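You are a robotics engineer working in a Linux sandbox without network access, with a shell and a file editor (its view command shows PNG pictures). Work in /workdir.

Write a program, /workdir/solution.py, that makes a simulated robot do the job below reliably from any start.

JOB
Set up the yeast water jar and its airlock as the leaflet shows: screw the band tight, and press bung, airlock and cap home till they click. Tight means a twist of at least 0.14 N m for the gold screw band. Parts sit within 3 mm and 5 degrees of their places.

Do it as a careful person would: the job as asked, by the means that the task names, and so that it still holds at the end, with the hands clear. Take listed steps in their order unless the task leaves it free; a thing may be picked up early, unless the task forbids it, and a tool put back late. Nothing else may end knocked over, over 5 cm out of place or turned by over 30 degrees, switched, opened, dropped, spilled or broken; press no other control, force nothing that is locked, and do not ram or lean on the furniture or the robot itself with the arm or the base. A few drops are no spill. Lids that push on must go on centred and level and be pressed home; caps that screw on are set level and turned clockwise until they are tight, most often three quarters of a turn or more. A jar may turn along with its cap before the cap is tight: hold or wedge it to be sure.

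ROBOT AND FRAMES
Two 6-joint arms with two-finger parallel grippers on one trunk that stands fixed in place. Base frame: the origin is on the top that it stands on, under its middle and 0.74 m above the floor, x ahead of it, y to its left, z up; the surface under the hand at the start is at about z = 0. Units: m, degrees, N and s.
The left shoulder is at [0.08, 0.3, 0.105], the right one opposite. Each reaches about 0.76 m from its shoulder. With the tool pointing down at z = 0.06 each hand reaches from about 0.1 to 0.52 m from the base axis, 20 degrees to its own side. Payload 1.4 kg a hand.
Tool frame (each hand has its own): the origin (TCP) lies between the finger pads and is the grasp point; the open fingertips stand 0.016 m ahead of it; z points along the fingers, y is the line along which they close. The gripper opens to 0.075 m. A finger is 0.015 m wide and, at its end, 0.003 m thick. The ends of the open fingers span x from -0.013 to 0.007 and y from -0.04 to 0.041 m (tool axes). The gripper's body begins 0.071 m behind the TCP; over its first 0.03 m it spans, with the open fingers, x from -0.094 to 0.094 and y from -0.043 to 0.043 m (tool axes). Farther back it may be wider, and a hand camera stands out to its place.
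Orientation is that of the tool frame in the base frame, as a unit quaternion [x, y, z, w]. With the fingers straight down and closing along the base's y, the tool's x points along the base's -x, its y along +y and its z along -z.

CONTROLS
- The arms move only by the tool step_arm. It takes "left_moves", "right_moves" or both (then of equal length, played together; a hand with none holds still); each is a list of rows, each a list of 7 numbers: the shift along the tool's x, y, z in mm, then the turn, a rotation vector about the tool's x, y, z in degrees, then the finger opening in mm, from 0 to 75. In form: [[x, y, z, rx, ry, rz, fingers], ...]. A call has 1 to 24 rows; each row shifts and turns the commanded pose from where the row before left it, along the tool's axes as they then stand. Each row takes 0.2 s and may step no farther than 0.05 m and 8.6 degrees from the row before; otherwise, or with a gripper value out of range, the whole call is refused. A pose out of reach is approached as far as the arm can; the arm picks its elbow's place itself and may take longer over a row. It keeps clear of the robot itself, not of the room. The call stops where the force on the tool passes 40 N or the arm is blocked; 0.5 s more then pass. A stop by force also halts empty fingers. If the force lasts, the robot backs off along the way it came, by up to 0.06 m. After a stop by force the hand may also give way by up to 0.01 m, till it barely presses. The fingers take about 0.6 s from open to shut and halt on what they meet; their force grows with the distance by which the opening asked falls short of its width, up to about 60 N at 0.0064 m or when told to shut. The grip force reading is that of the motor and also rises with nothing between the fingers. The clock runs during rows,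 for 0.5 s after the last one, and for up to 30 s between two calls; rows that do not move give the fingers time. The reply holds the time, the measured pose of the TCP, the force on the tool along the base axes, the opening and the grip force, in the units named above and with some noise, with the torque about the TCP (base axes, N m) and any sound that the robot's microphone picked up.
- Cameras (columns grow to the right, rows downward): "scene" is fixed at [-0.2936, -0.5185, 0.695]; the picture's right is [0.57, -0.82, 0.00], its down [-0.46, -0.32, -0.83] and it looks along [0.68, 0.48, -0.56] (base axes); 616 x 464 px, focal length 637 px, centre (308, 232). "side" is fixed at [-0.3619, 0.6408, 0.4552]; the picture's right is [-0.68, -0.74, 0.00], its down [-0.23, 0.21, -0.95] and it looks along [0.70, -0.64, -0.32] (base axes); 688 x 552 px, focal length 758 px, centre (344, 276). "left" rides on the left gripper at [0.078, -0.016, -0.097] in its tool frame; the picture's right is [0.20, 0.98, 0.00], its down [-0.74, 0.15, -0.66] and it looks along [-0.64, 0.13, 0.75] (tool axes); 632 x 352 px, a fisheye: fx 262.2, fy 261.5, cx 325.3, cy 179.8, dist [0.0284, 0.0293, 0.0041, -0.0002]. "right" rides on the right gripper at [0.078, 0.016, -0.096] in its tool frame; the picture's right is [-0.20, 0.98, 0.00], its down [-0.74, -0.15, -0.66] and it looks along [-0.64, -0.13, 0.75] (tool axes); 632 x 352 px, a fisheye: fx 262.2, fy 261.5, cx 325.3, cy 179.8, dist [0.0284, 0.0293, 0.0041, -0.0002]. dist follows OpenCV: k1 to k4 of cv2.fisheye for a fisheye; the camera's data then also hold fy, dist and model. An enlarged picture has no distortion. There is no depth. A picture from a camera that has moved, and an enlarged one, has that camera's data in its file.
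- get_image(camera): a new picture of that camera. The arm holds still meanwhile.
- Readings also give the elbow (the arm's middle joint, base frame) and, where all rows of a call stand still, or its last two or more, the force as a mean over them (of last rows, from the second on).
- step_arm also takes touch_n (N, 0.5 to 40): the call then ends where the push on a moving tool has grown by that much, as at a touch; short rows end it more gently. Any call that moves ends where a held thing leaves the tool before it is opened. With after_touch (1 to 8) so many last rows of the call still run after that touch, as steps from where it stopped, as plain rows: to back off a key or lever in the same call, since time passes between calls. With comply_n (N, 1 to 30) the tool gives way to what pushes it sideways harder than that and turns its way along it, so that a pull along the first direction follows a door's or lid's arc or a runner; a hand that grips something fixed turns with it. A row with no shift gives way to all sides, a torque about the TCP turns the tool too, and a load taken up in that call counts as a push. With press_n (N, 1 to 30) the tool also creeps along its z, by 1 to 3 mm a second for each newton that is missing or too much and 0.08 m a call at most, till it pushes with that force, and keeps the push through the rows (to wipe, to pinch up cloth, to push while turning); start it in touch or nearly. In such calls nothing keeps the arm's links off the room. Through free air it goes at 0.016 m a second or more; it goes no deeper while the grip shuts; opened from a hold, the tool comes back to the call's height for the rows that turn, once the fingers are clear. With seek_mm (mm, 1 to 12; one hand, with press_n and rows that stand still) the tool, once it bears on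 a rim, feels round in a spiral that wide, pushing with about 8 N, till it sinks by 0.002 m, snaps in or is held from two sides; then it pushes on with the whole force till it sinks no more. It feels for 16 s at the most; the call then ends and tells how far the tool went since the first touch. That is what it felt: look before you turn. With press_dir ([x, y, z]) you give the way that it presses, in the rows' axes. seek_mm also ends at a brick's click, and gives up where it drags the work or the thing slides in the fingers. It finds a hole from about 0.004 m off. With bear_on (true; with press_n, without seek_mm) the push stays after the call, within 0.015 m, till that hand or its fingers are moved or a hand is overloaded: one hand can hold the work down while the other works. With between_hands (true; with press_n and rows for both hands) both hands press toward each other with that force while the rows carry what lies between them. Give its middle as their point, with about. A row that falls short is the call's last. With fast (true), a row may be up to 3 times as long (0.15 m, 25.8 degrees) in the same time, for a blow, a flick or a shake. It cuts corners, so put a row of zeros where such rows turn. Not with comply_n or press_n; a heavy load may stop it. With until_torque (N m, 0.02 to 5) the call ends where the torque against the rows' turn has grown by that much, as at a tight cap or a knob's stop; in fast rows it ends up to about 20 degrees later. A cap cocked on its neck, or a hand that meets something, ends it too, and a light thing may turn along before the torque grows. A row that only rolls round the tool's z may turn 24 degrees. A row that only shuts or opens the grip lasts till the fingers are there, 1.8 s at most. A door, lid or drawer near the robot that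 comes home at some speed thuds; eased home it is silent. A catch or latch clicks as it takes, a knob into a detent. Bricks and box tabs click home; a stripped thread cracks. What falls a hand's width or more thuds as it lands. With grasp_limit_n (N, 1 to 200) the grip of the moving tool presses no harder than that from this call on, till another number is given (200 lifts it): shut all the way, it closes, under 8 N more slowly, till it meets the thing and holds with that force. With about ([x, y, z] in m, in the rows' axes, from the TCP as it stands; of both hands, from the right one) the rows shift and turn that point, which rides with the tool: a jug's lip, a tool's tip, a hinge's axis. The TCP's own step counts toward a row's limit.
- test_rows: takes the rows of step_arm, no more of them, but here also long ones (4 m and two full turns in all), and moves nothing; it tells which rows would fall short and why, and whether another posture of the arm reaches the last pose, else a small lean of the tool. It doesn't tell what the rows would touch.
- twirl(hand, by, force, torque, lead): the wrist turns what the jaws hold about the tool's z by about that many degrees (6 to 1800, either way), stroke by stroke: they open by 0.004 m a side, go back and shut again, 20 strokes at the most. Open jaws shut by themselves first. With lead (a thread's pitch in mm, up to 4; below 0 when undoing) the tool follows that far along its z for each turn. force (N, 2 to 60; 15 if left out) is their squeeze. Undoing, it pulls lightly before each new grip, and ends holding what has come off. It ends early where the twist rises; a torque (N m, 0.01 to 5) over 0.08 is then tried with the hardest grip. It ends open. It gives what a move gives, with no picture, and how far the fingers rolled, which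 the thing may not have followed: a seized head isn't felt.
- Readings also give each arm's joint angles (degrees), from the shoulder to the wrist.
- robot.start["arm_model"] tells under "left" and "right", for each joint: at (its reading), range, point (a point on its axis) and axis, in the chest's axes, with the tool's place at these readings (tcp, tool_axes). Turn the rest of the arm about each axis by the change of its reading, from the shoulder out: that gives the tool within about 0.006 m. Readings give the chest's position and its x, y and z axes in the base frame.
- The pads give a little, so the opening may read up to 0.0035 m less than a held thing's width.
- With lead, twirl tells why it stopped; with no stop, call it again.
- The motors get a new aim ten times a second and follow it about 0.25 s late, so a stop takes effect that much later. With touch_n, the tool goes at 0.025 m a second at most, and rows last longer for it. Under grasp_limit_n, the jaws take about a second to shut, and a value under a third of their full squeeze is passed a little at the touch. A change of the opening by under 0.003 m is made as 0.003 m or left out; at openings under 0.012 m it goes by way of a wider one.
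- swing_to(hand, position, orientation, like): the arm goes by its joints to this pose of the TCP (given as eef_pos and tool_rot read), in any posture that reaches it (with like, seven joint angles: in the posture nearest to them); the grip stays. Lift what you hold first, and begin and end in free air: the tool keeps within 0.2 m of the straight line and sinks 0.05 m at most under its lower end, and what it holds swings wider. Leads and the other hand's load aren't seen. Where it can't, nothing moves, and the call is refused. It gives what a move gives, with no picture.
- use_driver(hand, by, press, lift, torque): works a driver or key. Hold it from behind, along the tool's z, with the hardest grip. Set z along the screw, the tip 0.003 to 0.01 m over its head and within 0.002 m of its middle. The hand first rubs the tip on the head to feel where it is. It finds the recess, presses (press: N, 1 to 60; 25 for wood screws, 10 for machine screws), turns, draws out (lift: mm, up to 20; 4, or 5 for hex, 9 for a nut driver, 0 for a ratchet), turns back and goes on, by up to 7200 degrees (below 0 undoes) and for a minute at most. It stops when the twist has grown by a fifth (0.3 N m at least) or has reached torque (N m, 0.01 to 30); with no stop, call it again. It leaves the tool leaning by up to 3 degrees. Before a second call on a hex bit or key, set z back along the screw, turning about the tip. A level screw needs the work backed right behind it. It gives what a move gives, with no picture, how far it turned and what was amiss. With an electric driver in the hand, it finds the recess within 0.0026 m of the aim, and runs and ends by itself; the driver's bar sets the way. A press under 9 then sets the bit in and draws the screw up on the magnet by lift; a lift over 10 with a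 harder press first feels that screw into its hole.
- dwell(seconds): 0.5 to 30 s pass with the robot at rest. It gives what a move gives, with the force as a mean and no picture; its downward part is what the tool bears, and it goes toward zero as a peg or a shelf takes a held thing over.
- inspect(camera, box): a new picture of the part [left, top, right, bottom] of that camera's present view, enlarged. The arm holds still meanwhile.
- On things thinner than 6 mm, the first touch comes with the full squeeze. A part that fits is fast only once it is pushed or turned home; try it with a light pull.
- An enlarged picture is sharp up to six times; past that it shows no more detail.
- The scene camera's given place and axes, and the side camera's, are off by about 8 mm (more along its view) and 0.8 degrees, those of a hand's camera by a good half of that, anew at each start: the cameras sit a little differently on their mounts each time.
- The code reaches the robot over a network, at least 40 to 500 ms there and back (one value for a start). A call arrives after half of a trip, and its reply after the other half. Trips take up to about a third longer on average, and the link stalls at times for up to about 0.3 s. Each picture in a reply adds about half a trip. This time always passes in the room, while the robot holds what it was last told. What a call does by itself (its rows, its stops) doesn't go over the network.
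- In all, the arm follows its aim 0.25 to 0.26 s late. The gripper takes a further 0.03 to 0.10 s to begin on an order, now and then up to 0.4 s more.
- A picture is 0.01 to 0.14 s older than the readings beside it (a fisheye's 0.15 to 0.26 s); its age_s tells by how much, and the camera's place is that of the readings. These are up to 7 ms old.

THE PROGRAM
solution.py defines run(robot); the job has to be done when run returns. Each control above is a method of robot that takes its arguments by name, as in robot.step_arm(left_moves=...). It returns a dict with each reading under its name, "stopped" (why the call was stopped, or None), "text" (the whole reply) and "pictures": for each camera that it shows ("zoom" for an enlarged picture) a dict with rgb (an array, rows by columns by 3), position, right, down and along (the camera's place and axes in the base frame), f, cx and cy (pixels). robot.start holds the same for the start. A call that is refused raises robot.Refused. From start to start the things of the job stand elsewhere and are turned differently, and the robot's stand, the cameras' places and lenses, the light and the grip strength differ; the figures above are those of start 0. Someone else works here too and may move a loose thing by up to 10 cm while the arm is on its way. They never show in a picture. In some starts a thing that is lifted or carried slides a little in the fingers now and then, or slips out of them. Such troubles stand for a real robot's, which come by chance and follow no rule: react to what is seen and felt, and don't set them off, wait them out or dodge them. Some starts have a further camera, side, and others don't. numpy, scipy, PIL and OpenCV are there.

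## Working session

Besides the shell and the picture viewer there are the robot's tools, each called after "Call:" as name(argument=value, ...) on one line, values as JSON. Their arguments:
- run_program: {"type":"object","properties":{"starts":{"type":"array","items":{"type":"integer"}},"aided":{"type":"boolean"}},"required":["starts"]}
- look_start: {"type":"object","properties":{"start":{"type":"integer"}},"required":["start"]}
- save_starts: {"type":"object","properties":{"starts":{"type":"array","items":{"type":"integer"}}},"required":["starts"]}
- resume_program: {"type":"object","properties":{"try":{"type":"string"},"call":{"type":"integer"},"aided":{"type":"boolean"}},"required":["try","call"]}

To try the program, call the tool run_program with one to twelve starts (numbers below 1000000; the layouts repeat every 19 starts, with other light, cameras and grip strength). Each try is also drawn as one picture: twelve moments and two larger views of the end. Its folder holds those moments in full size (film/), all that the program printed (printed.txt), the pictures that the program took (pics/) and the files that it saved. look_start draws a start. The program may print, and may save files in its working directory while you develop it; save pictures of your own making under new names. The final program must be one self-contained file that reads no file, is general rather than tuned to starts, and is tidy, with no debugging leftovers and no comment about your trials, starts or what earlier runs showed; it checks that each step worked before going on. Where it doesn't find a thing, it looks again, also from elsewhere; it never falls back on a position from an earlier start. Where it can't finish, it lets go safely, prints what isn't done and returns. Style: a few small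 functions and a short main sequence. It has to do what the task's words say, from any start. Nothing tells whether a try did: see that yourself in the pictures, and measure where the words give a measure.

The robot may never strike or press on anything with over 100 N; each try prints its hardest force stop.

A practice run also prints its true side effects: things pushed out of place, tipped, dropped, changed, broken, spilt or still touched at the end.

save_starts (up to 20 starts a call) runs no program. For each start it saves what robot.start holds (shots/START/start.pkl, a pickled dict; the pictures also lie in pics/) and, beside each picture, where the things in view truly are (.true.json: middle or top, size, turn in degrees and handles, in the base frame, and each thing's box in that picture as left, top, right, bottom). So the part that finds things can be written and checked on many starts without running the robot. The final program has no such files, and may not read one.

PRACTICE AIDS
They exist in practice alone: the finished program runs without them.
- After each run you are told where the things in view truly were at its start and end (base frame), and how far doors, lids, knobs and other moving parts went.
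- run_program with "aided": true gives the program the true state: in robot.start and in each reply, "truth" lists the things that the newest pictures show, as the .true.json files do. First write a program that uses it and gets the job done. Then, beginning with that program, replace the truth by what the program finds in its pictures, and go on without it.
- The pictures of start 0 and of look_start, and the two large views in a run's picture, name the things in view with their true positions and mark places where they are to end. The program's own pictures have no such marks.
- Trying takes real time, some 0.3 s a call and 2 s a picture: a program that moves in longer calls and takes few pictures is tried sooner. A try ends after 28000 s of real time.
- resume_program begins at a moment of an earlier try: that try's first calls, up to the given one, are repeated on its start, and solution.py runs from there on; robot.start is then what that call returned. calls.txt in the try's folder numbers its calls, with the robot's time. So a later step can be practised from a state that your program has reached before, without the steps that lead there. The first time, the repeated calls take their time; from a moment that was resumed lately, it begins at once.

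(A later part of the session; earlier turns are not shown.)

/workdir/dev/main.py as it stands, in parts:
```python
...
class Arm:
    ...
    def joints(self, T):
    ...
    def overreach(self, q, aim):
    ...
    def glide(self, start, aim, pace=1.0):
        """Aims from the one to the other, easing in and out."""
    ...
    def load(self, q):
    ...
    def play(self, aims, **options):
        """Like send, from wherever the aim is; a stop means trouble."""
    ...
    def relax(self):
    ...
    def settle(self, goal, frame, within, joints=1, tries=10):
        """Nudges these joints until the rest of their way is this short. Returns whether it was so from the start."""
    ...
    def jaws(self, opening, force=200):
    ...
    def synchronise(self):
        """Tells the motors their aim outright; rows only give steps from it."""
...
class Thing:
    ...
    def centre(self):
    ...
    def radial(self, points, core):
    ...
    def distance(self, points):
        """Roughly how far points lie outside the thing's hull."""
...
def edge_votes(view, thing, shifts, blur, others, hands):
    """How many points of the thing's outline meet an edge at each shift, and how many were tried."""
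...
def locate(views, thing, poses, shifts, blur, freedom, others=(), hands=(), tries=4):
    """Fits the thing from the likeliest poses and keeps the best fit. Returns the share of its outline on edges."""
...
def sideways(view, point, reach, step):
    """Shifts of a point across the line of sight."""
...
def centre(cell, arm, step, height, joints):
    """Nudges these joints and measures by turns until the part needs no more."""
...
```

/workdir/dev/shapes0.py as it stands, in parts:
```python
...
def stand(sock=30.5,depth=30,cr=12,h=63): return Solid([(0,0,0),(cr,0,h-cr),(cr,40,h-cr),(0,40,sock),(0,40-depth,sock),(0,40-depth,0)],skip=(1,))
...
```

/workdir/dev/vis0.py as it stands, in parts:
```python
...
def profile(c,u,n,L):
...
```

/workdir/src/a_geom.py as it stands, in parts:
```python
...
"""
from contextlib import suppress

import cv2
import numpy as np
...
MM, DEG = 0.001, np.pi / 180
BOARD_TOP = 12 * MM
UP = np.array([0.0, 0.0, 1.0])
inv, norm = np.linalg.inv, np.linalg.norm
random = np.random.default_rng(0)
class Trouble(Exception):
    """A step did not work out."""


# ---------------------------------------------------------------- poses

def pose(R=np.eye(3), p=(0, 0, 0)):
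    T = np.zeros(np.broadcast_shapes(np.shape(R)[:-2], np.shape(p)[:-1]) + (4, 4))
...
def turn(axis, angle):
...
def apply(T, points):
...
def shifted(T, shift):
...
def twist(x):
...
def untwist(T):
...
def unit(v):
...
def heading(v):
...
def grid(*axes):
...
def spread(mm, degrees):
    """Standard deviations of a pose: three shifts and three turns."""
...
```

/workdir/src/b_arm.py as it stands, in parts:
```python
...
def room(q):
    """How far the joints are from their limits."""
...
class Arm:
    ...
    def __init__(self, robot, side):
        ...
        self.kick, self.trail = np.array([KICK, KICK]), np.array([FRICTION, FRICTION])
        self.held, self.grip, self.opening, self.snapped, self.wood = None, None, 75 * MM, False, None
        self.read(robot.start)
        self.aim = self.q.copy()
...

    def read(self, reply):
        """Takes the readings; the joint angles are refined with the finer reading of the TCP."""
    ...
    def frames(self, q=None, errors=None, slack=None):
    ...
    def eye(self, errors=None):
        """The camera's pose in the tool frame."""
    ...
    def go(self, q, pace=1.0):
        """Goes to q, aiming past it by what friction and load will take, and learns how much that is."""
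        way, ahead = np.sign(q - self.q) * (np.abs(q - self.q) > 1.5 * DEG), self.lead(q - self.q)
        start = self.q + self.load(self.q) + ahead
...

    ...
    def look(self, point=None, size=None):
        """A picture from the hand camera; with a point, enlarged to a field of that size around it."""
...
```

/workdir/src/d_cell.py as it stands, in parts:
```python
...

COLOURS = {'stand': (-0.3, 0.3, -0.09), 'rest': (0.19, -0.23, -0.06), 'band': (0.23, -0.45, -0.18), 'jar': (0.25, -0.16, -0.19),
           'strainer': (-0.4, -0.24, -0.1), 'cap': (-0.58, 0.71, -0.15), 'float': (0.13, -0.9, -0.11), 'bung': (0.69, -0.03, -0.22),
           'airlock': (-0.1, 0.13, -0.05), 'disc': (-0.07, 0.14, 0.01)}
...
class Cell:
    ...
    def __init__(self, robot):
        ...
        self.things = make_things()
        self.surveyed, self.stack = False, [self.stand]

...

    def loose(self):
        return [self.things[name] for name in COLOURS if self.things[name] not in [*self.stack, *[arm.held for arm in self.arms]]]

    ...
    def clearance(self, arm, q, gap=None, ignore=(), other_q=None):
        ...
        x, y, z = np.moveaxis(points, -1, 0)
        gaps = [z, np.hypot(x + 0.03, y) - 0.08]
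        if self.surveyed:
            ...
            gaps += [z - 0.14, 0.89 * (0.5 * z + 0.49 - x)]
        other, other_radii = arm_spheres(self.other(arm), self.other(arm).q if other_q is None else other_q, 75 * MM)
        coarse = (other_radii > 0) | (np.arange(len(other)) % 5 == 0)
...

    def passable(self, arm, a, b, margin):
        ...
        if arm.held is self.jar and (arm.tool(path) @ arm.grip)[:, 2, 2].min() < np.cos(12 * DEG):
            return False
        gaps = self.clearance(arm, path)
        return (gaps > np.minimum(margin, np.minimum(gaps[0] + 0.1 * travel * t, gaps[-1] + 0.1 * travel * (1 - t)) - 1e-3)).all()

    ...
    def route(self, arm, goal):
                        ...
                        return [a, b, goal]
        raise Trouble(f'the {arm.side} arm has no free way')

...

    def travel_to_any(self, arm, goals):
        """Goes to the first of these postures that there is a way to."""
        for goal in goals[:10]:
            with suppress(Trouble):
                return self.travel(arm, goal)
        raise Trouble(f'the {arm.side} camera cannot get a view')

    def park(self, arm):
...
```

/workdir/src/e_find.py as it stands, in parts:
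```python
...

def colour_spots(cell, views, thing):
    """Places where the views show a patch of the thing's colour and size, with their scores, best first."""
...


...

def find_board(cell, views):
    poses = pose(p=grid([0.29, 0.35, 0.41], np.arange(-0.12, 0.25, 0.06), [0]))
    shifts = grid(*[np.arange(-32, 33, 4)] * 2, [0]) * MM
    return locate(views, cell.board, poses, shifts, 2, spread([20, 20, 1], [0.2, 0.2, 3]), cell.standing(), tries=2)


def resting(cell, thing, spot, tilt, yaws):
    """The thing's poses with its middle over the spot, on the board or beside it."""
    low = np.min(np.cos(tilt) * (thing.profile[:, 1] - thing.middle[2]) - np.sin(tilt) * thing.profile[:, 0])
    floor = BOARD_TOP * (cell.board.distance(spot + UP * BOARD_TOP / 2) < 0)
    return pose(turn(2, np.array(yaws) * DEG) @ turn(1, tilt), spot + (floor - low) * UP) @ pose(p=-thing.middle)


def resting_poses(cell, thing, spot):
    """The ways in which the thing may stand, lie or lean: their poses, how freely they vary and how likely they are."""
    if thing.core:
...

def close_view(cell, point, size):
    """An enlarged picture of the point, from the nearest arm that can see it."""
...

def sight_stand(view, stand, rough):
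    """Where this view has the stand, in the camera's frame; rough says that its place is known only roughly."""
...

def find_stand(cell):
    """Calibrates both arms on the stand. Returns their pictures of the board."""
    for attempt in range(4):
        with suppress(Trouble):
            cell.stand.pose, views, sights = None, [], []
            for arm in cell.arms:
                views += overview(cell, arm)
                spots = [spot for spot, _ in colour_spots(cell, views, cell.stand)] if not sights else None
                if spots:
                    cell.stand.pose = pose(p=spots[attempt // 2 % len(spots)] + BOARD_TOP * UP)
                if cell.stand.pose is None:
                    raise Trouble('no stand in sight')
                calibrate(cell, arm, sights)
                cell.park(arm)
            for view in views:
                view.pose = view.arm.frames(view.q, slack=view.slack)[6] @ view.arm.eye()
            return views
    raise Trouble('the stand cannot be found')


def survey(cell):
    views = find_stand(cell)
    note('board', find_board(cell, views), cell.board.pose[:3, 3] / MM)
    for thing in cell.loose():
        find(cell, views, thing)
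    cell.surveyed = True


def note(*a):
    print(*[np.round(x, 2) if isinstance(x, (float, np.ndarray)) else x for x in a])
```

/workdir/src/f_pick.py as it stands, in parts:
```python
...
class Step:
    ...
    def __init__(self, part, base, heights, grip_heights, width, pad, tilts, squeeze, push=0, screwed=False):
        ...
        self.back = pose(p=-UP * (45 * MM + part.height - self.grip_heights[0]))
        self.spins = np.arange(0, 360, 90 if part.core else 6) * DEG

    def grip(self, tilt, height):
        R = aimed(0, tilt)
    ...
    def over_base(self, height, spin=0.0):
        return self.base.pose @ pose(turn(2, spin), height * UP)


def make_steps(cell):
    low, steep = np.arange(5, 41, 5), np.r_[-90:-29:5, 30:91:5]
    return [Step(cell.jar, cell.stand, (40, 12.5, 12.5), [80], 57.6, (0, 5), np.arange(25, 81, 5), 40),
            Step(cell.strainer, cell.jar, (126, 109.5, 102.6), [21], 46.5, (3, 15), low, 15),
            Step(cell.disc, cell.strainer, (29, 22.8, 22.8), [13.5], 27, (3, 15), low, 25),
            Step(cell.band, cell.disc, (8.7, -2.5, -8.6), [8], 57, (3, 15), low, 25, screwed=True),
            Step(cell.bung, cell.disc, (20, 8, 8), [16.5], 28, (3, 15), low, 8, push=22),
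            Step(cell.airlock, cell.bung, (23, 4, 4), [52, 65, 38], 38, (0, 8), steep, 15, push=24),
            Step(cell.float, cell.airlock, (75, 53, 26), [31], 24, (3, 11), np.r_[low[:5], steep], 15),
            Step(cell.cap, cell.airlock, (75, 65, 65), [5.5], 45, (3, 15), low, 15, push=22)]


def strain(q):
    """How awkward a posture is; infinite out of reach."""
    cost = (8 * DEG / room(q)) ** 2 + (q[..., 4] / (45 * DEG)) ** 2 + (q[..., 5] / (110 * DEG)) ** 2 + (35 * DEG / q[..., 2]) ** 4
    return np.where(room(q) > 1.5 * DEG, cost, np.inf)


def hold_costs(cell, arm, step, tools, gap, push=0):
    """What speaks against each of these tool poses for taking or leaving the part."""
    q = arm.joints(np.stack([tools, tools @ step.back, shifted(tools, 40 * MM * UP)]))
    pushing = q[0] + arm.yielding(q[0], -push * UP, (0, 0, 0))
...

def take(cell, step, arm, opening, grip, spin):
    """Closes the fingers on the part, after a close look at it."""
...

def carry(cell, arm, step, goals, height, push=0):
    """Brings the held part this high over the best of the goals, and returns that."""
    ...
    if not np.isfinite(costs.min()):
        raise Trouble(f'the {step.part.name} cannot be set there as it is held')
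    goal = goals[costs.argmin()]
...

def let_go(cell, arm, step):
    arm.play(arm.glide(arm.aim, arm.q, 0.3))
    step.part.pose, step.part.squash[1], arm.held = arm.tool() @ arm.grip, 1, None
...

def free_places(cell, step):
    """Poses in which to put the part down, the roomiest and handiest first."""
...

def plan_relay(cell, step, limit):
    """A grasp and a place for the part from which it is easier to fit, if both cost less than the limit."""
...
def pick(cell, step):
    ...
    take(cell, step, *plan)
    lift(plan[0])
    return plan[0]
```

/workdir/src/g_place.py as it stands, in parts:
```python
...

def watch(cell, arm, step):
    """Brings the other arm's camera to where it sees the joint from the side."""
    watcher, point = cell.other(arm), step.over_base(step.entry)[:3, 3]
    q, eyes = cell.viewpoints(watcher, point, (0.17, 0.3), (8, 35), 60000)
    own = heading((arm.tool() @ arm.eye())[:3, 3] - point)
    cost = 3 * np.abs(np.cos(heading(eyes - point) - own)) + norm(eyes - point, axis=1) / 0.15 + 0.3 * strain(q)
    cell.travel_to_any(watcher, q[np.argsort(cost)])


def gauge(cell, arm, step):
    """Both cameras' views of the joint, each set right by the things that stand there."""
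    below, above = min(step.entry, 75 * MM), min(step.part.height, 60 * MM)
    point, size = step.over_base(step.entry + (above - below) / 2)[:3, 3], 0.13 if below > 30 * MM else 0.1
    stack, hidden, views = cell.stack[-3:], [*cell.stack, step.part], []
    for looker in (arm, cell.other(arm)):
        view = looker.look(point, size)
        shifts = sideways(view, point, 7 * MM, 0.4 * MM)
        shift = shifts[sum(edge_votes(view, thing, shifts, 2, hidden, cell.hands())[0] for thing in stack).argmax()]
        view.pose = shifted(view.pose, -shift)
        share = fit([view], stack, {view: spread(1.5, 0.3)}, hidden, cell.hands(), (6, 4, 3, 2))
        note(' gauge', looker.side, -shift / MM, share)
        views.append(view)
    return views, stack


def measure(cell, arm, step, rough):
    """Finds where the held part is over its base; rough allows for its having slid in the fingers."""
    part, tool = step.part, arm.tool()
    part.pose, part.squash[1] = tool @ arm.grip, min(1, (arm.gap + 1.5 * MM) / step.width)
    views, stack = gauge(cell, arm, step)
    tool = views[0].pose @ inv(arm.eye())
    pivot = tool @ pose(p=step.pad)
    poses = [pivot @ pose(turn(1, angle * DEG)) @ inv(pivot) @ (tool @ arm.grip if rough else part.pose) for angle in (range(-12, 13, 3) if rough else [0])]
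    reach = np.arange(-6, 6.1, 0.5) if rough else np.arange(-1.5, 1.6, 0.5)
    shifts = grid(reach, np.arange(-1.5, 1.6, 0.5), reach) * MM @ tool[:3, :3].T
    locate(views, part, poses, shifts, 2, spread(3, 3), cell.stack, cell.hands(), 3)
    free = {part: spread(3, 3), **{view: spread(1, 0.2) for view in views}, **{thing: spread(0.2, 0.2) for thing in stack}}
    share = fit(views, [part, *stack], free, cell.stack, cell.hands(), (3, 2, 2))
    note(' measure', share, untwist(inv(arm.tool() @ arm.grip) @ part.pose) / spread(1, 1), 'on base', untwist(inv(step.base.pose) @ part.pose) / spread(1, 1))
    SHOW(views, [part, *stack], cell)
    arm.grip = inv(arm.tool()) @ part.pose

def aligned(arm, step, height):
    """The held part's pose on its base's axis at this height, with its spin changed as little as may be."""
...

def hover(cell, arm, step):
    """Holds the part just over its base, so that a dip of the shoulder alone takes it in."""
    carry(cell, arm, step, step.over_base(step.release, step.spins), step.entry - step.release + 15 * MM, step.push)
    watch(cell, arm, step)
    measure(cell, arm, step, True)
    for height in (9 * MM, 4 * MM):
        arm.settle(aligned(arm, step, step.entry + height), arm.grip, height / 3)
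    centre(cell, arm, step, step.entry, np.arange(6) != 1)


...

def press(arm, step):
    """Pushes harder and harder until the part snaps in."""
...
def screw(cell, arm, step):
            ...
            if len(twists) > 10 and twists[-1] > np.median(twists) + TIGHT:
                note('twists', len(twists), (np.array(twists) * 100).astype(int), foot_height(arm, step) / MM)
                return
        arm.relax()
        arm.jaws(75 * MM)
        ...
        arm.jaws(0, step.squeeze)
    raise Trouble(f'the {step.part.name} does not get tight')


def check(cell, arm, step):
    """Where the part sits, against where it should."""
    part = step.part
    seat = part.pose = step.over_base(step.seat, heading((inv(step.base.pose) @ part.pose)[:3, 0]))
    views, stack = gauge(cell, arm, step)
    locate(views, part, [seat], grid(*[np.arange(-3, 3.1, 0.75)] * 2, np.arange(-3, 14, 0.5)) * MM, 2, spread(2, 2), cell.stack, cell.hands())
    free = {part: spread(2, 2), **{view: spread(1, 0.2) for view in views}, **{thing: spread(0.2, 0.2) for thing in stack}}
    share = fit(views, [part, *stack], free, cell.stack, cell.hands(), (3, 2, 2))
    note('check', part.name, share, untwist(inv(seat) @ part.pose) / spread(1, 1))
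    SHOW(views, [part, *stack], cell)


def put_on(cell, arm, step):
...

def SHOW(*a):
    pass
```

```bash
cd /workdir; cp -r src /workdir/dev/src_026; python3 - <<'E'
import re
def sub(f,a,b):
    s=open(f).read(); assert s.count(a)==1,(f,a,s.count(a)); open(f,'w').write(s.replace(a,b))
def between(f,a,b,new):
    s=open(f).read(); i=s.index(a); j=s.index(b,i) if b else len(s); open(f,'w').write(s[:i]+new+s[j:])

# ---- arm
f='src/b_arm.py'
sub(f,"""        self.held, self.grip, self.opening, self.snapped, self.wood = None, None, 75 * MM, False, None
""","""        self.held, self.grip, self.opening, self.wood = None, None, 75 * MM, None
        self.snapped = self.at_part = False
""")
sub(f,"""        way, ahead = np.sign(q - self.q)""","""        if room(q) < 0:
            raise Trouble(f'the {self.side} arm cannot reach that far')
        way, ahead = np.sign(q - self.q)""")

# ---- cell
f='src/d_cell.py'
sub(f,"'jar': (0.25, -0.16, -0.19)","'jar': (0.3, -0.18, -0.2)")
sub(f,"self.surveyed, self.stack = False, [self.stand]","self.surveyed, self.stack, self.views = False, [self.stand], []")
sub(f,"""    def travel_to_any(self, arm, goals):
        \"\"\"Goes to the first of these postures that there is a way to.\"\"\"
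        for goal in goals[:10]:
            with suppress(Trouble):
                return self.travel(arm, goal)
        raise Trouble(f'the {arm.side} camera cannot get a view')
""","""    def travel_to_any(self, arm, goals):
        \"\"\"Goes to one of these postures, the earlier the better.\"\"\"
        for goal in [*goals[:4], *random.permutation(goals[4:])[:8]]:
            with suppress(Blocked):
                return self.travel(arm, goal)
        raise Blocked(f'the {arm.side} camera cannot get a view')
""")
sub(f,"raise Trouble(f'the {arm.side} arm has no free way')","raise Blocked(f'the {arm.side} arm has no free way')")
f='src/a_geom.py'
sub(f,'''    """A step did not work out."""
''','''    """A step did not work out."""


class Blocked(Trouble):
    """An arm has no way to a place; it has not moved."""
''')

# ---- find
f='src/e_find.py'
between(f,"def colour_spots","def find_board",'''def colour_patches(cell, views, thing, xs, ys, height):
    """How much each place of the grid looks like the middle of a patch of the thing's colour and size."""
    points, colour = grid(xs, ys, [BOARD_TOP + height]), np.array(COLOURS[thing.name])
    votes, weights = np.zeros(len(points)), np.full(len(points), 2.0)
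    for view in views:
        colours, seen = seen_colours(view, points, cell.standing(cell.board, thing, *cell.stack * (thing is cell.stand)))
        weight = seen / norm(points - view.pose[:3, 3], axis=1) ** 2
        votes += weight * np.exp(-(norm(colours - view.arm.wood - colour, axis=1) / (0.05 + 0.25 * norm(colour))) ** 2)
        weights += weight
    size = min(thing.radius, 0.05) / (xs[1] - xs[0])
    near, wide = (cv2.GaussianBlur((votes / weights).reshape(len(xs), -1), (0, 0), size * k).ravel() for k in (0.6, 1.8))
    return near - wide


def colour_spots(cell, views, thing):
    """The likeliest places of the thing by its colour, with their scores, best first."""
    xs, ys = np.arange(0.07, 0.6, 4 * MM), np.arange(-0.55, 0.65, 4 * MM)
    heights = (0.02, 0.06) if thing is cell.jar else (min(0.7 * thing.height, 1.3 * thing.radius),)
    score = np.min([colour_patches(cell, views, thing, xs, ys, height) for height in heights], 0)
    points, spots = grid(xs, ys, [0]), []
    if cell.board.pose is not None:
        score *= np.interp(cell.board.distance(points + UP * BOARD_TOP / 2), [0, 0.02], [1, 0.7])
        score[apply(inv(cell.board.pose), points)[:, 0] > 0.19] = 0
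    while len(spots) < 4 and score.max() > max([0.01, *[0.4 * best for _, best in spots]]):
        spots.append((points[score.argmax()], score.max()))
        score[norm(points - spots[-1][0], axis=1) < 2 * min(thing.radius, 0.05) + 0.01] = 0
    return spots


def overview(cell, arm):
    """Pictures of the whole board from one arm; each time after the first from other places."""
    views, vary = [], (arm.wood is not None) * np.array([0.03, 0.02, 12, 15, 6])
    for place in [(0.15, 0.18, -10, 25, 30), (0.18, 0.19, 10, -40, 25), (0.15, 0.18, -45, -35, 25), (0.3, 0.18, -65, -40, 35)]:
        choices = np.array([posture(arm, *place + vary * random.uniform([0, 0, -1, -1, 0], 1)) for _ in range(20)])
        with suppress(Blocked):
            cell.travel_to_any(arm, choices[(room(choices) > 0) & (cell.clearance(arm, choices) > 5 * MM)])
            views.append(arm.look())
    if arm.wood is None:
        arm.wood = wood_colour(views)
    return views


def look_around(cell):
    cell.views = []
    for arm in cell.arms:
        cell.park(cell.other(arm))
        cell.views += overview(cell, arm)


''')
between(f,"def resting(","def resting_poses",'''def resting(cell, thing, spot, tilt, yaws):
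    """The thing's poses with its middle over the spot, on whatever is flat there."""
    low = np.min(np.cos(tilt) * (thing.profile[:, 1] - thing.middle[2]) - np.sin(tilt) * thing.profile[:, 0])
    flats = [flat for flat in (cell.board, cell.stand, cell.rest) if flat.pose is not None and flat is not thing]
    floor = max([0] + [flat.pose[2, 3] + flat.height for flat in flats if flat.distance(spot + UP * flat.centre()[2]) < 0])
    return pose(turn(2, np.array(yaws) * DEG) @ turn(1, tilt), spot + (floor - low) * UP) @ pose(p=-thing.middle)


''')
between(f,"def close_view","def sight_stand",'''def aim_camera(cell, arm, point, size, elevations):
    """Brings the arm's camera to where nothing hides the point."""
    q, eyes = cell.viewpoints(arm, point, (0.22, 0.4), elevations)
    rays = point + unit(eyes - point)[:, None] * np.arange(0.02, 0.25, 0.01)[:, None]
    hidden = sum(thing.distance(rays).min(1) < size / 4 for thing in cell.standing(cell.board))
    cell.travel_to_any(arm, q[np.argsort(hidden + 4 * norm(eyes - point, axis=1) + random.uniform(0, 0.1, len(q)) + 0.1 * effort(q - arm.q))])


def close_view(cell, point, size):
    """An enlarged picture of the point, from the nearest arm that can see it."""
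    for arm in sorted(cell.arms, key=lambda arm: norm(arm.base[:3, 3] - point)):
        with suppress(Blocked):
            cell.park(cell.other(arm))
            aim_camera(cell, arm, point, size, (35, 75))
            return arm.look(point, size)
    raise Blocked('no camera can get a close view')


def field(thing):
    return np.hypot(thing.height, 2 * thing.radius) + 45 * MM


def examine(cell, thing, spot):
    """Takes a close look at the spot. Returns how well the thing's outline fits there, and its pose."""
    view = close_view(cell, spot + UP * (BOARD_TOP + min(thing.height / 2, 2 * thing.radius)), field(thing) + 15 * MM)
    reach = 12 * MM + thing.height / 6
    shifts, fits = grid(*[np.arange(-reach, reach, reach / 14)] * 2, [0]), []
    others = cell.standing(cell.board, thing, *cell.stack * (thing is cell.stand))
    for poses, freedom, odds in resting_poses(cell, thing, spot):
        share = locate([view], thing, poses, shifts, 5, freedom, others, tries=min(len(poses), 5))
        fits.append((odds * share, thing.pose))
    note('spot', thing.name, spot[:2] / MM, np.array([f[0] for f in fits]))
    thing.pose = None
    return max(fits, key=lambda entry: entry[0])


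def find(cell, thing):
    """Looks for the thing where it was, then at the spots of its colour, then again from elsewhere."""
    was, fits = thing.pose is not None and thing.centre() * [1, 1, 0], [(0, None)]
    thing.pose = None
    for attempt in range(3):
        if attempt or not cell.views and was is False:
            look_around(cell)
        spots = [was] if was is not False and not attempt else [spot for spot, _ in colour_spots(cell, cell.views, thing)]
        for spot in spots:
            with suppress(Blocked):
                fits.append(examine(cell, thing, spot))
            if fits[-1][0] > 1.5 * thing.least:
                thing.pose = fits[-1][1]
                return
    share, T = max(fits, key=lambda entry: entry[0])
    if share < 1.15 * thing.least:
        raise Trouble(f'the {thing.name} cannot be found')
    thing.pose = T


''')
between(f,"def find_stand","def note",'''def find_stand(cell):
    """Calibrates both arms on the stand, and takes their pictures of the board."""
    for attempt in range(4):
        with suppress(Trouble):
            cell.stand.pose, cell.views, sights = None, [], []
            for arm in cell.arms:
                cell.park(cell.other(arm))
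                cell.views += overview(cell, arm)
                spots = [spot for spot, _ in colour_spots(cell, cell.views, cell.stand)] if not sights else None
                if spots:
                    cell.stand.pose = pose(p=spots[attempt // 2 % len(spots)] + BOARD_TOP * UP)
                if cell.stand.pose is None:
                    raise Trouble('no stand in sight')
                calibrate(cell, arm, sights)
            for view in cell.views:
                view.pose = view.arm.frames(view.q, slack=view.slack)[6] @ view.arm.eye()
            return
    raise Trouble('the stand cannot be found')


def survey(cell):
    find_stand(cell)
    find_board(cell, cell.views)
    note('board', cell.board.pose[:3, 3] / MM)
    for thing in cell.loose():
        with suppress(Trouble):
            find(cell, thing)
    cell.surveyed = True


''')
E
grep -n "def find(" -A22 src/e_find.py | head -5
```

```text
129:def find(cell, thing):
130-    """Looks for the thing where it was, then at the spots of its colour, then again from elsewhere."""
131-    was, fits = thing.pose is not None and thing.centre() * [1, 1, 0], [(0, None)]
132-    thing.pose = None
133-    for attempt in range(3):
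```

```bash
cd /workdir; cat > dev/ed.py <<'E'
def sub(f,a,b):
    f='/workdir/src/'+f;s=open(f).read(); assert s.count(a)==1,(f,a,s.count(a)); open(f,'w').write(s.replace(a,b))
def between(f,a,b,new):
    f='/workdir/src/'+f;s=open(f).read(); i=s.index(a); j=s.index(b,i) if b else len(s); open(f,'w').write(s[:i]+new+s[j:])
E
cd dev; python3 - <<'E'
from ed import *
f='e_find.py'
between(f,"def find(cell","def sight_stand",'''def likely_spots(cell, thing, was):
    """Where the thing was, then the spots of its colour, then those that are seen from elsewhere."""
    if was is not None:
        yield apply(was, thing.middle) * [1, 1, 0]
    for attempt in range(3):
        if attempt or was is not None:
            look_around(cell)
        yield from colour_spots(cell, thing)


def find(cell, thing):
    """Examines the likely spots until the thing's outline fits beyond doubt, else keeps the best fit."""
    was, thing.pose, cell.searching, fits = thing.pose, None, True, [(0, None)]
    for spot in likely_spots(cell, thing, was):
        with suppress(Blocked):
            fits.append(examine(cell, thing, spot))
        if fits[-1][0] > 1.5 * thing.least:
            break
    share, T = max(fits, key=lambda entry: entry[0])
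    if share < 1.15 * thing.least:
        raise Trouble(f'the {thing.name} cannot be found')
    thing.pose, cell.searching = T, False


''')
sub(f,"def colour_patches(cell, views, thing, xs, ys, height):","def colour_patches(cell, thing, xs, ys, height):")
sub(f,"""    for view in views:
        colours, seen = seen_colours(view, points, cell.standing(cell.board, thing, *cell.stack * (thing is cell.stand)))""","""    for view in cell.views:
        colours, seen = seen_colours(view, points, cell.hiding(thing))""")
sub(f,"""def colour_spots(cell, views, thing):
    \"\"\"The likeliest places of the thing by its colour, with their scores, best first.\"\"\"""","""def colour_spots(cell, thing):
    \"\"\"The likeliest places of the thing by its colour, best first.\"\"\"""")
sub(f,"colour_patches(cell, views, thing, xs, ys, height) for","colour_patches(cell, thing, xs, ys, height) for")
sub(f,"""    while len(spots) < 4 and score.max() > max([0.01, *[0.4 * best for _, best in spots]]):
        spots.append((points[score.argmax()], score.max()))
        score[norm(points - spots[-1][0], axis=1)""","""    enough = max(0.01, 0.4 * score.max())
    while len(spots) < 4 and score.max() > enough:
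        spots.append(points[score.argmax()])
        score[norm(points - spots[-1], axis=1)""")
sub(f,"""    others = cell.standing(cell.board, thing, *cell.stack * (thing is cell.stand))
""","")
sub(f,"freedom, others, tries=min","freedom, cell.hiding(thing), tries=min")
sub(f,"[spot for spot, _ in colour_spots(cell, cell.views, cell.stand)] if not sights else None","colour_spots(cell, cell.stand) if not sights else None")
sub(f,"""    flats = [flat for flat in (cell.board, cell.stand, cell.rest) if flat.pose is not None and flat is not thing]
    floor = max([0] + [flat.pose[2, 3] + flat.height for flat in flats if flat.distance(spot + UP * flat.centre()[2]) < 0])
""","""    flats = [flat for flat in (cell.board, cell.stand) if flat is not thing and flat.radial(apply(inv(flat.pose), spot), flat.core) < 0]
    floor = sum(flat.height for flat in flats)
""")
sub(f,"def find_board(cell, views):","def find_board(cell):")
sub(f,"return locate(views, cell.board","locate(cell.views, cell.board")
sub(f,"find_board(cell, cell.views)","find_board(cell)")
sub(f,"""        with suppress(Trouble):
            find(cell, thing)
    cell.surveyed = True
""","""        with suppress(Trouble):
            find(cell, thing)
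""")
f='d_cell.py'
sub(f,"self.surveyed, self.stack, self.views = False, [self.stand], []","self.searching, self.stack, self.views = True, [self.stand], []")
sub(f,"""    def loose(self):""","""    def hiding(self, thing):
        return self.standing(self.board, *(self.stack if thing is self.stand else [thing]))

    def loose(self):""")
between(f,"        gaps = [z, np.hypot","        other, other_radii","""        gaps = [z - 0.14 * self.searching, np.hypot(x + 0.03, y) - 0.08] + [thing.distance(points) for thing in self.standing(*ignore)]
        if self.board.pose is None:
            gaps.append(0.89 * (0.5 * z + 0.49 - x))
        else:
            far, side, _ = np.moveaxis(apply(inv(self.board.pose), points) - [0.175, 0, 0], -1, 0)
            gaps += [0.89 * (0.5 * z - far), np.maximum(0.44 - np.abs(side), z - 0.14)]      # leaflet, things beside the board
""")

f='f_pick.py'
sub(f,"""        self.spins = np.arange(0, 360, 90 if part.core else 6) * DEG
""","""        self.spins = np.arange(0, 360, 90 if part.core else 6) * DEG
        self.fast, self.brought = not (push or screwed), False
""")
sub(f,"""        return self.base.pose @ pose(turn(2, spin), height * UP)
""","""        return self.base.pose @ pose(turn(2, spin), height * UP)

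    def misplacement(self):
        \"\"\"How far the part is from its seat: sideways, in height and in tilt.\"\"\"
        T = inv(self.base.pose) @ self.part.pose
        return norm(T[:2, 3]), T[2, 3] - self.seat, np.arccos(min(T[2, 2], 1))

    def entered(self):
        if self.part.pose is None:
            return False
        aside, high, tilt = self.misplacement()
        return aside < 6 * MM and -6 * MM < high < self.entry - self.seat - 2.5 * MM and tilt < 12 * DEG

    def done(self):
        return self.fast and self.entered() and (np.abs(self.misplacement()) < [2.6 * MM, 2.6 * MM, 4.5 * DEG]).all()

    def from_above(self):
        \"\"\"The step for taking the part again where it has entered, to push harder.\"\"\"
        step = copy(self)
        if self.tilts.min() < 0:
            step.grip_heights, step.pad = [self.part.height - 8 * MM], np.array([3, 0, 15]) * MM
            step.tilts, step.back = np.arange(5, 41, 5) * DEG, pose(p=-UP * 50 * MM)
        return step
""")
sub('a_geom.py',"from contextlib import suppress\n","from contextlib import suppress\nfrom copy import copy\n")
between(f,"def take(","def carry",'''def holds(arm, step):
    return -7 * MM < arm.gap - step.width < 1.5 * MM


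def take(cell, step, arm, opening, grip, spin):
    """Closes the fingers on the part, after a close look at it."""
    part = step.part
    grasp = lambda: part.pose @ pose(turn(2, spin)) @ inv(grip)
    cell.park(cell.other(arm))
    arm.jaws(75 * MM)
    cell.travel(arm, arm.joints(grasp() @ step.back))
    view, expected = arm.look(part.centre(), field(part)), part.pose
    share = locate([view], part, [expected], sideways(view, part.centre(), 12 * MM, 0.8 * MM), 3, spread(5, 3), cell.standing())
    note('pregrasp', share, untwist(inv(expected) @ part.pose) / spread(1, 1), arm.q / DEG)
    SHOW([view], [part], cell)
    if share < 1.15 * part.least:
        part.pose = expected
        raise Trouble(f'the {part.name} is not where it was')
    arm.opening, arm.at_part = opening, True
    arm.go(arm.joints(grasp() @ step.back))
    arm.go(arm.joints(shifted(grasp(), 2 * MM * UP)), 0.25)
    arm.settle(grasp(), np.eye(4), 0.9 * MM)
    arm.jaws(0, step.squeeze)
    arm.relax()
    note('gripped', arm.gap / MM, untwist(inv(grasp()) @ arm.tool()) / spread(1, 1))
    if not holds(arm, step):
        raise Trouble(f'the {part.name} is not between the fingers')
    arm.held, arm.grip = part, inv(arm.tool()) @ part.pose @ pose(turn(2, spin))
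    arm.grip[1, 3] -= apply(arm.grip, UP * apply(inv(grip), step.pad)[2])[1]        # the jaws centre it


def lift(arm):
    arm.go(arm.joints(shifted(arm.tool(), 40 * MM * UP)), 0.3)


''')
between(f,"def let_go","def free_places",'''def let_go(arm, step):
    """Takes the push off, opens the fingers and draws them back."""
    arm.play(arm.glide(arm.aim, arm.q, 0.3))
    if arm.held:
        step.part.pose, step.part.squash[1], arm.held = arm.tool() @ arm.grip, 1, None
    arm.jaws(max(arm.gap, step.width) + 16 * MM)
    arm.at_part = False
    arm.go(arm.joints(arm.tool() @ step.back), 0.3)


''')
sub(f,"""    let_go(cell, arm, step)
    step.part.pose = goal""","""    let_go(arm, step)
    step.part.pose = goal""")
sub(f,"""    lift(plan[0])
    return plan[0]
""","""    lift(plan[0])
    return plan[0]


def take_again(cell, step):
    \"\"\"Grips the part where it has entered its base. Returns the arm that has it.\"\"\"
    _, plan = plan_fitting(cell, step, step.part.pose)
    if not plan:
        raise Trouble(f'no hand can take the {step.part.name} on the jar')
    take(cell, step, *plan)
    return plan[0]
""")

f='g_place.py'
between(f,"def watch","def aligned",'''def watch(cell, arm, step):
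    """Brings the other arm's camera to where it sees the joint from the side."""
    watcher, point = cell.other(arm), step.over_base(step.entry)[:3, 3]
    own = heading((arm.tool() @ arm.eye())[:3, 3] - point)
    for farthest, highest in [(0.3, 35), (0.42, 55)]:
        q, eyes = cell.viewpoints(watcher, point, (0.17, farthest), (8, highest), 60000)
        cost = 3 * np.abs(np.cos(heading(eyes - point) - own)) + norm(eyes - point, axis=1) / 0.15 + 0.3 * strain(q)
        with suppress(Blocked):
            return cell.travel_to_any(watcher, q[np.argsort(cost)])
    raise Blocked(f'the {watcher.side} camera cannot get a view of the {step.base.name}')


def gauge(cell, arm, step):
    """Both cameras' views of the joint, each set right by the things that stand there."""
    below, above = min(step.entry, 75 * MM), min(step.part.height, 60 * MM)
    point, size = step.over_base(step.entry + (above - below) / 2)[:3, 3], 0.13 if below > 30 * MM else 0.1
    stack, hidden, views = cell.stack[-3:], [*cell.stack, step.part], []
    for looker in (arm, cell.other(arm)):
        view = looker.look(point, size)
        shifts = sideways(view, point, 7 * MM, 0.4 * MM)
        shift = shifts[sum(edge_votes(view, thing, shifts, 2, hidden, cell.hands())[0] for thing in stack).argmax()]
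        view.pose = shifted(view.pose, -shift)
        share = fit([view], stack, {view: spread(1.5, 0.3)}, hidden, cell.hands(), (6, 4, 3, 2))
        note(' gauge', looker.side, -shift / MM, share)
        views.append(view)
    return views, stack


def refine(cell, step, views, stack):
    """Fits the part, the things under it and the views all together."""
    free = {step.part: spread(3, 3), **{view: spread(1, 0.2) for view in views}, **{thing: spread(0.2, 0.2) for thing in stack}}
    shares = fit(views, [step.part, *stack], free, cell.stack, cell.hands(), (3, 2, 2))
    note(' refine', shares, 'on base', untwist(inv(step.base.pose) @ step.part.pose) / spread(1, 1))
    SHOW(views, [step.part, *stack], cell)
    if max(share / thing.least for share, thing in zip(shares[1:], stack)) < 1.1:
        raise Trouble(f'the {step.base.name} is not where it was')
    if shares[0] < 0.9 * step.part.least:
        raise Trouble(f'the {step.part.name} is not seen over the {step.base.name}')


def measure(cell, arm, step, rough):
    """Finds where the held part is over its base; rough allows for its having slid in the fingers."""
    part = step.part
    part.pose, part.squash[1] = arm.tool() @ arm.grip, min(1, (arm.gap + 1.5 * MM) / step.width)
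    views, stack = gauge(cell, arm, step)
    tool, near = views[0].pose @ inv(arm.eye()), np.arange(-1.5, 1.6, 0.5)
    share = locate(views, part, [part.pose], grid(near, near, near) * MM, 2, spread(3, 3), cell.stack, cell.hands())
    if rough or share < 0.85 * step.share:
        pivot, far, first = tool @ pose(p=step.pad), np.arange(-9, 9.1, 0.6), (share, part.pose)
        poses = pivot @ pose(turn(1, np.arange(-12, 13, 3) * DEG)) @ inv(pivot) @ tool @ arm.grip
        share = locate(views, part, poses, grid(far, near[1::2], far) * MM @ tool[:3, :3].T, 2, spread(3, 3), cell.stack, cell.hands(), 3)
        note(' rough', first[0], share)
        share, part.pose = max(first, (share, part.pose), key=lambda entry: entry[0])
    refine(cell, step, views, stack)
    note(' measure', untwist(inv(arm.tool() @ arm.grip) @ part.pose) / spread(1, 1), arm.gap / MM)
    arm.grip, step.share = inv(arm.tool()) @ part.pose, share


''')
sub('f_pick.py',"self.fast, self.brought = not (push or screwed), False","self.fast, self.brought, self.share = not (push or screwed), False, 0")
between(f,"def hover","def dip",'''def hover(cell, arm, step):
    """Holds the part just over its base, so that a dip of the shoulder alone takes it in."""
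    measure(cell, arm, step, True)
    for height in (9 * MM, 4 * MM):
        arm.settle(aligned(arm, step, step.entry + height), arm.grip, height / 3)
    centre(cell, arm, step, step.entry, np.arange(6) != 1)


''')
between(f,"def press","def arc",'''def enter(cell, arm, step):
    """Lowers the part into its base; where it bears on the rim, lifts it and aims anew."""
    for attempt in range(3):
        hover(cell, arm, step)
        dip(arm, step)
        for force in (0, 2):
            bear(arm, step, step.release, force)
            if foot_height(arm, step) < step.entry - 2.5 * MM:
                return
        arm.play(arm.glide(arm.aim, arm.q + arm.load(arm.q), 0.3))
        arm.go(arm.joints(shifted(arm.tool(), 12 * MM * UP)), 0.3)
    raise Trouble(f'the {step.part.name} does not go into the {step.base.name}')


def put_on(cell, arm, step):
    carry(cell, arm, step, step.over_base(step.release, step.spins), step.entry - step.release + 15 * MM, step.push)
    step.brought = True
    watch(cell, arm, step)
    enter(cell, arm, step)
    if step.part is cell.float:
        centre(cell, arm, step, step.release, 1)


def press(arm, step):
    """Pushes harder and harder, as far as the arm can in this posture. Returns whether the part is home."""
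    bear(arm, step, step.seat, 2)
    arm.jaws(0, 40)
    for force in np.arange(4, 36, 1.5):
        aim = bearing(arm, step, aligned(arm, step, step.seat), force)
        if arm.snapped or room(aim) < 0 or arm.overreach(arm.q, aim) > 0.105:
            return arm.snapped
        bear(arm, step, step.seat, force)
    return True


''')
sub(f,"""foot_height(arm, step) / MM)
                return
""","""foot_height(arm, step) / MM)
                return True
""")
sub(f,"""    raise Trouble(f'the {step.part.name} does not get tight')
""","""    return False
""")
sub(f,"""    \"\"\"Turns the held part clockwise, stroke by stroke, until the twist stands well above the running twist.\"\"\"""","""    \"\"\"Turns the held part clockwise, stroke by stroke. Returns whether the twist rose well above the running twist.\"\"\"""")
between(f,"def check","def SHOW",'''def check(cell, arm, step):
    """Measures how the part sits on its base."""
    part = step.part
    seat = part.pose = step.over_base(step.seat, heading((inv(step.base.pose) @ part.pose)[:3, 0]))
    views, stack = gauge(cell, arm, step)
    shifts = grid(*[np.arange(-3, 3.1, 0.75)] * 2, np.arange(-3, 14, 0.5)) * MM
    locate(views, part, [seat], shifts, 2, spread(2, 2), cell.stack, cell.hands())
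    refine(cell, step, views, stack)
    note('check', part.name, np.array(step.misplacement()) / [MM, MM, DEG], step.fast, step.done())


''')
open('/workdir/src/h_main.py','w').write('''# ---------------------------------------------------------------- the job

def work(cell, step):
    """Brings the part to its seat and fastens it; one that has entered already is only fastened."""
    again = step.entered() and (step.push or step.screwed)
    hold = step.from_above() if again else step
    arm = take_again(cell, hold) if again else pick(cell, step)
    arm.snapped = False
    if not again:
        put_on(cell, arm, step)
    if step.push:
        step.fast = press(arm, hold)
    if step.screwed:
        step.fast = screw(cell, arm, hold)
    let_go(arm, hold)
    if again or step.screwed:
        watch(cell, arm, step)
    check(cell, arm, step)


def free_hands(cell, step):
    """Leaves the part on its base or on the board, and parks both arms."""
    for arm in cell.arms:
        if arm.held:
            arm.relax()
            arm.jaws(0, step.squeeze)
            step.part.pose = arm.tool() @ arm.grip
            if not holds(arm, step):
                arm.held = None
            elif not step.entered():
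                lift(arm)
                cell.park(cell.other(arm))
                set_aside(cell, arm, step)
        if arm.at_part:
            let_go(arm, step)
    for arm in cell.arms:
        with suppress(Blocked):
            cell.park(arm)


def look_on_base(cell, step):
    """Whether the part is seen on its base."""
    was, point = step.part.pose, step.over_base(step.entry)[:3, 3]
    step.part.pose = step.over_base(step.seat, 0)
    with suppress(Trouble):
        arm = min(cell.arms, key=lambda arm: norm(arm.base[:3, 3] - point))
        aim_camera(cell, arm, point, 0, (15, 45))
        watch(cell, arm, step)
        check(cell, arm, step)
        return True
    step.part.pose = was
    return False


def recover(cell, step, thorough):
    """Frees the hands and finds out where things are now."""
    free_hands(cell, step)
    for arm in cell.arms:
        arm.synchronise()
    if step.brought or thorough:
        find_stack(cell)
    if thorough:
        for thing in cell.loose():
            if thing is not step.part:
                with suppress(Trouble):
                    find(cell, thing)
    if not (step.brought and look_on_base(cell, step)):
        step.brought = False
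        find(cell, step.part)


def assemble(cell, step):
    """Works at the step until the part is seen to sit right. Returns whether it does."""
    troubles, troubled = 0, step.part.pose is None
    for attempt in range(7):
        try:
            if troubled:
                recover(cell, step, troubles > 1)
            troubled = cell.searching = False
            if not step.done():
                work(cell, step)
            if step.done():
                return True
        except (Trouble, ValueError, cell.arms[0].robot.Refused) as trouble:
            print(f'{step.part.name}: {trouble}')
            note('TROUBLE', step.part.name, trouble)
            troubles, troubled = troubles + 1, True
    return False
''')
f='f_pick.py'
sub(f,"""def plan_relay""","""def set_aside(cell, arm, step):
    for place in free_places(cell, step):
        with suppress(Blocked):
            return put_down(cell, arm, step, place)
    raise Trouble(f'there is no place for the {step.part.name}')


def plan_relay""")
sub(f,"raise Trouble(f'the {step.part.name} cannot be set there","raise Blocked(f'the {step.part.name} cannot be set there")
f='e_find.py'
sub(f,"""def sight_stand""","""def find_stack(cell):
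    \"\"\"Finds the stand again; if it has been moved, so has all that is on it.\"\"\"
    was = cell.stand.pose
    try:
        find(cell, cell.stand)
        shift = was @ squared(inv(was) @ cell.stand.pose) @ inv(was)
    finally:
        cell.stand.pose = was
    if norm(apply(shift, was[:3, 3]) - was[:3, 3]) > 4 * MM or abs(heading(shift[:3, 0])) > 3 * DEG:
        level = pose(turn(2, heading(shift[:3, 0])))
        level[:2, 3] = (apply(shift, was[:3, 3]) - apply(level, was[:3, 3]))[:2]
        for thing in cell.stack:
            thing.pose = level @ thing.pose


def sight_stand""")
E
```

```text
(no output)
```

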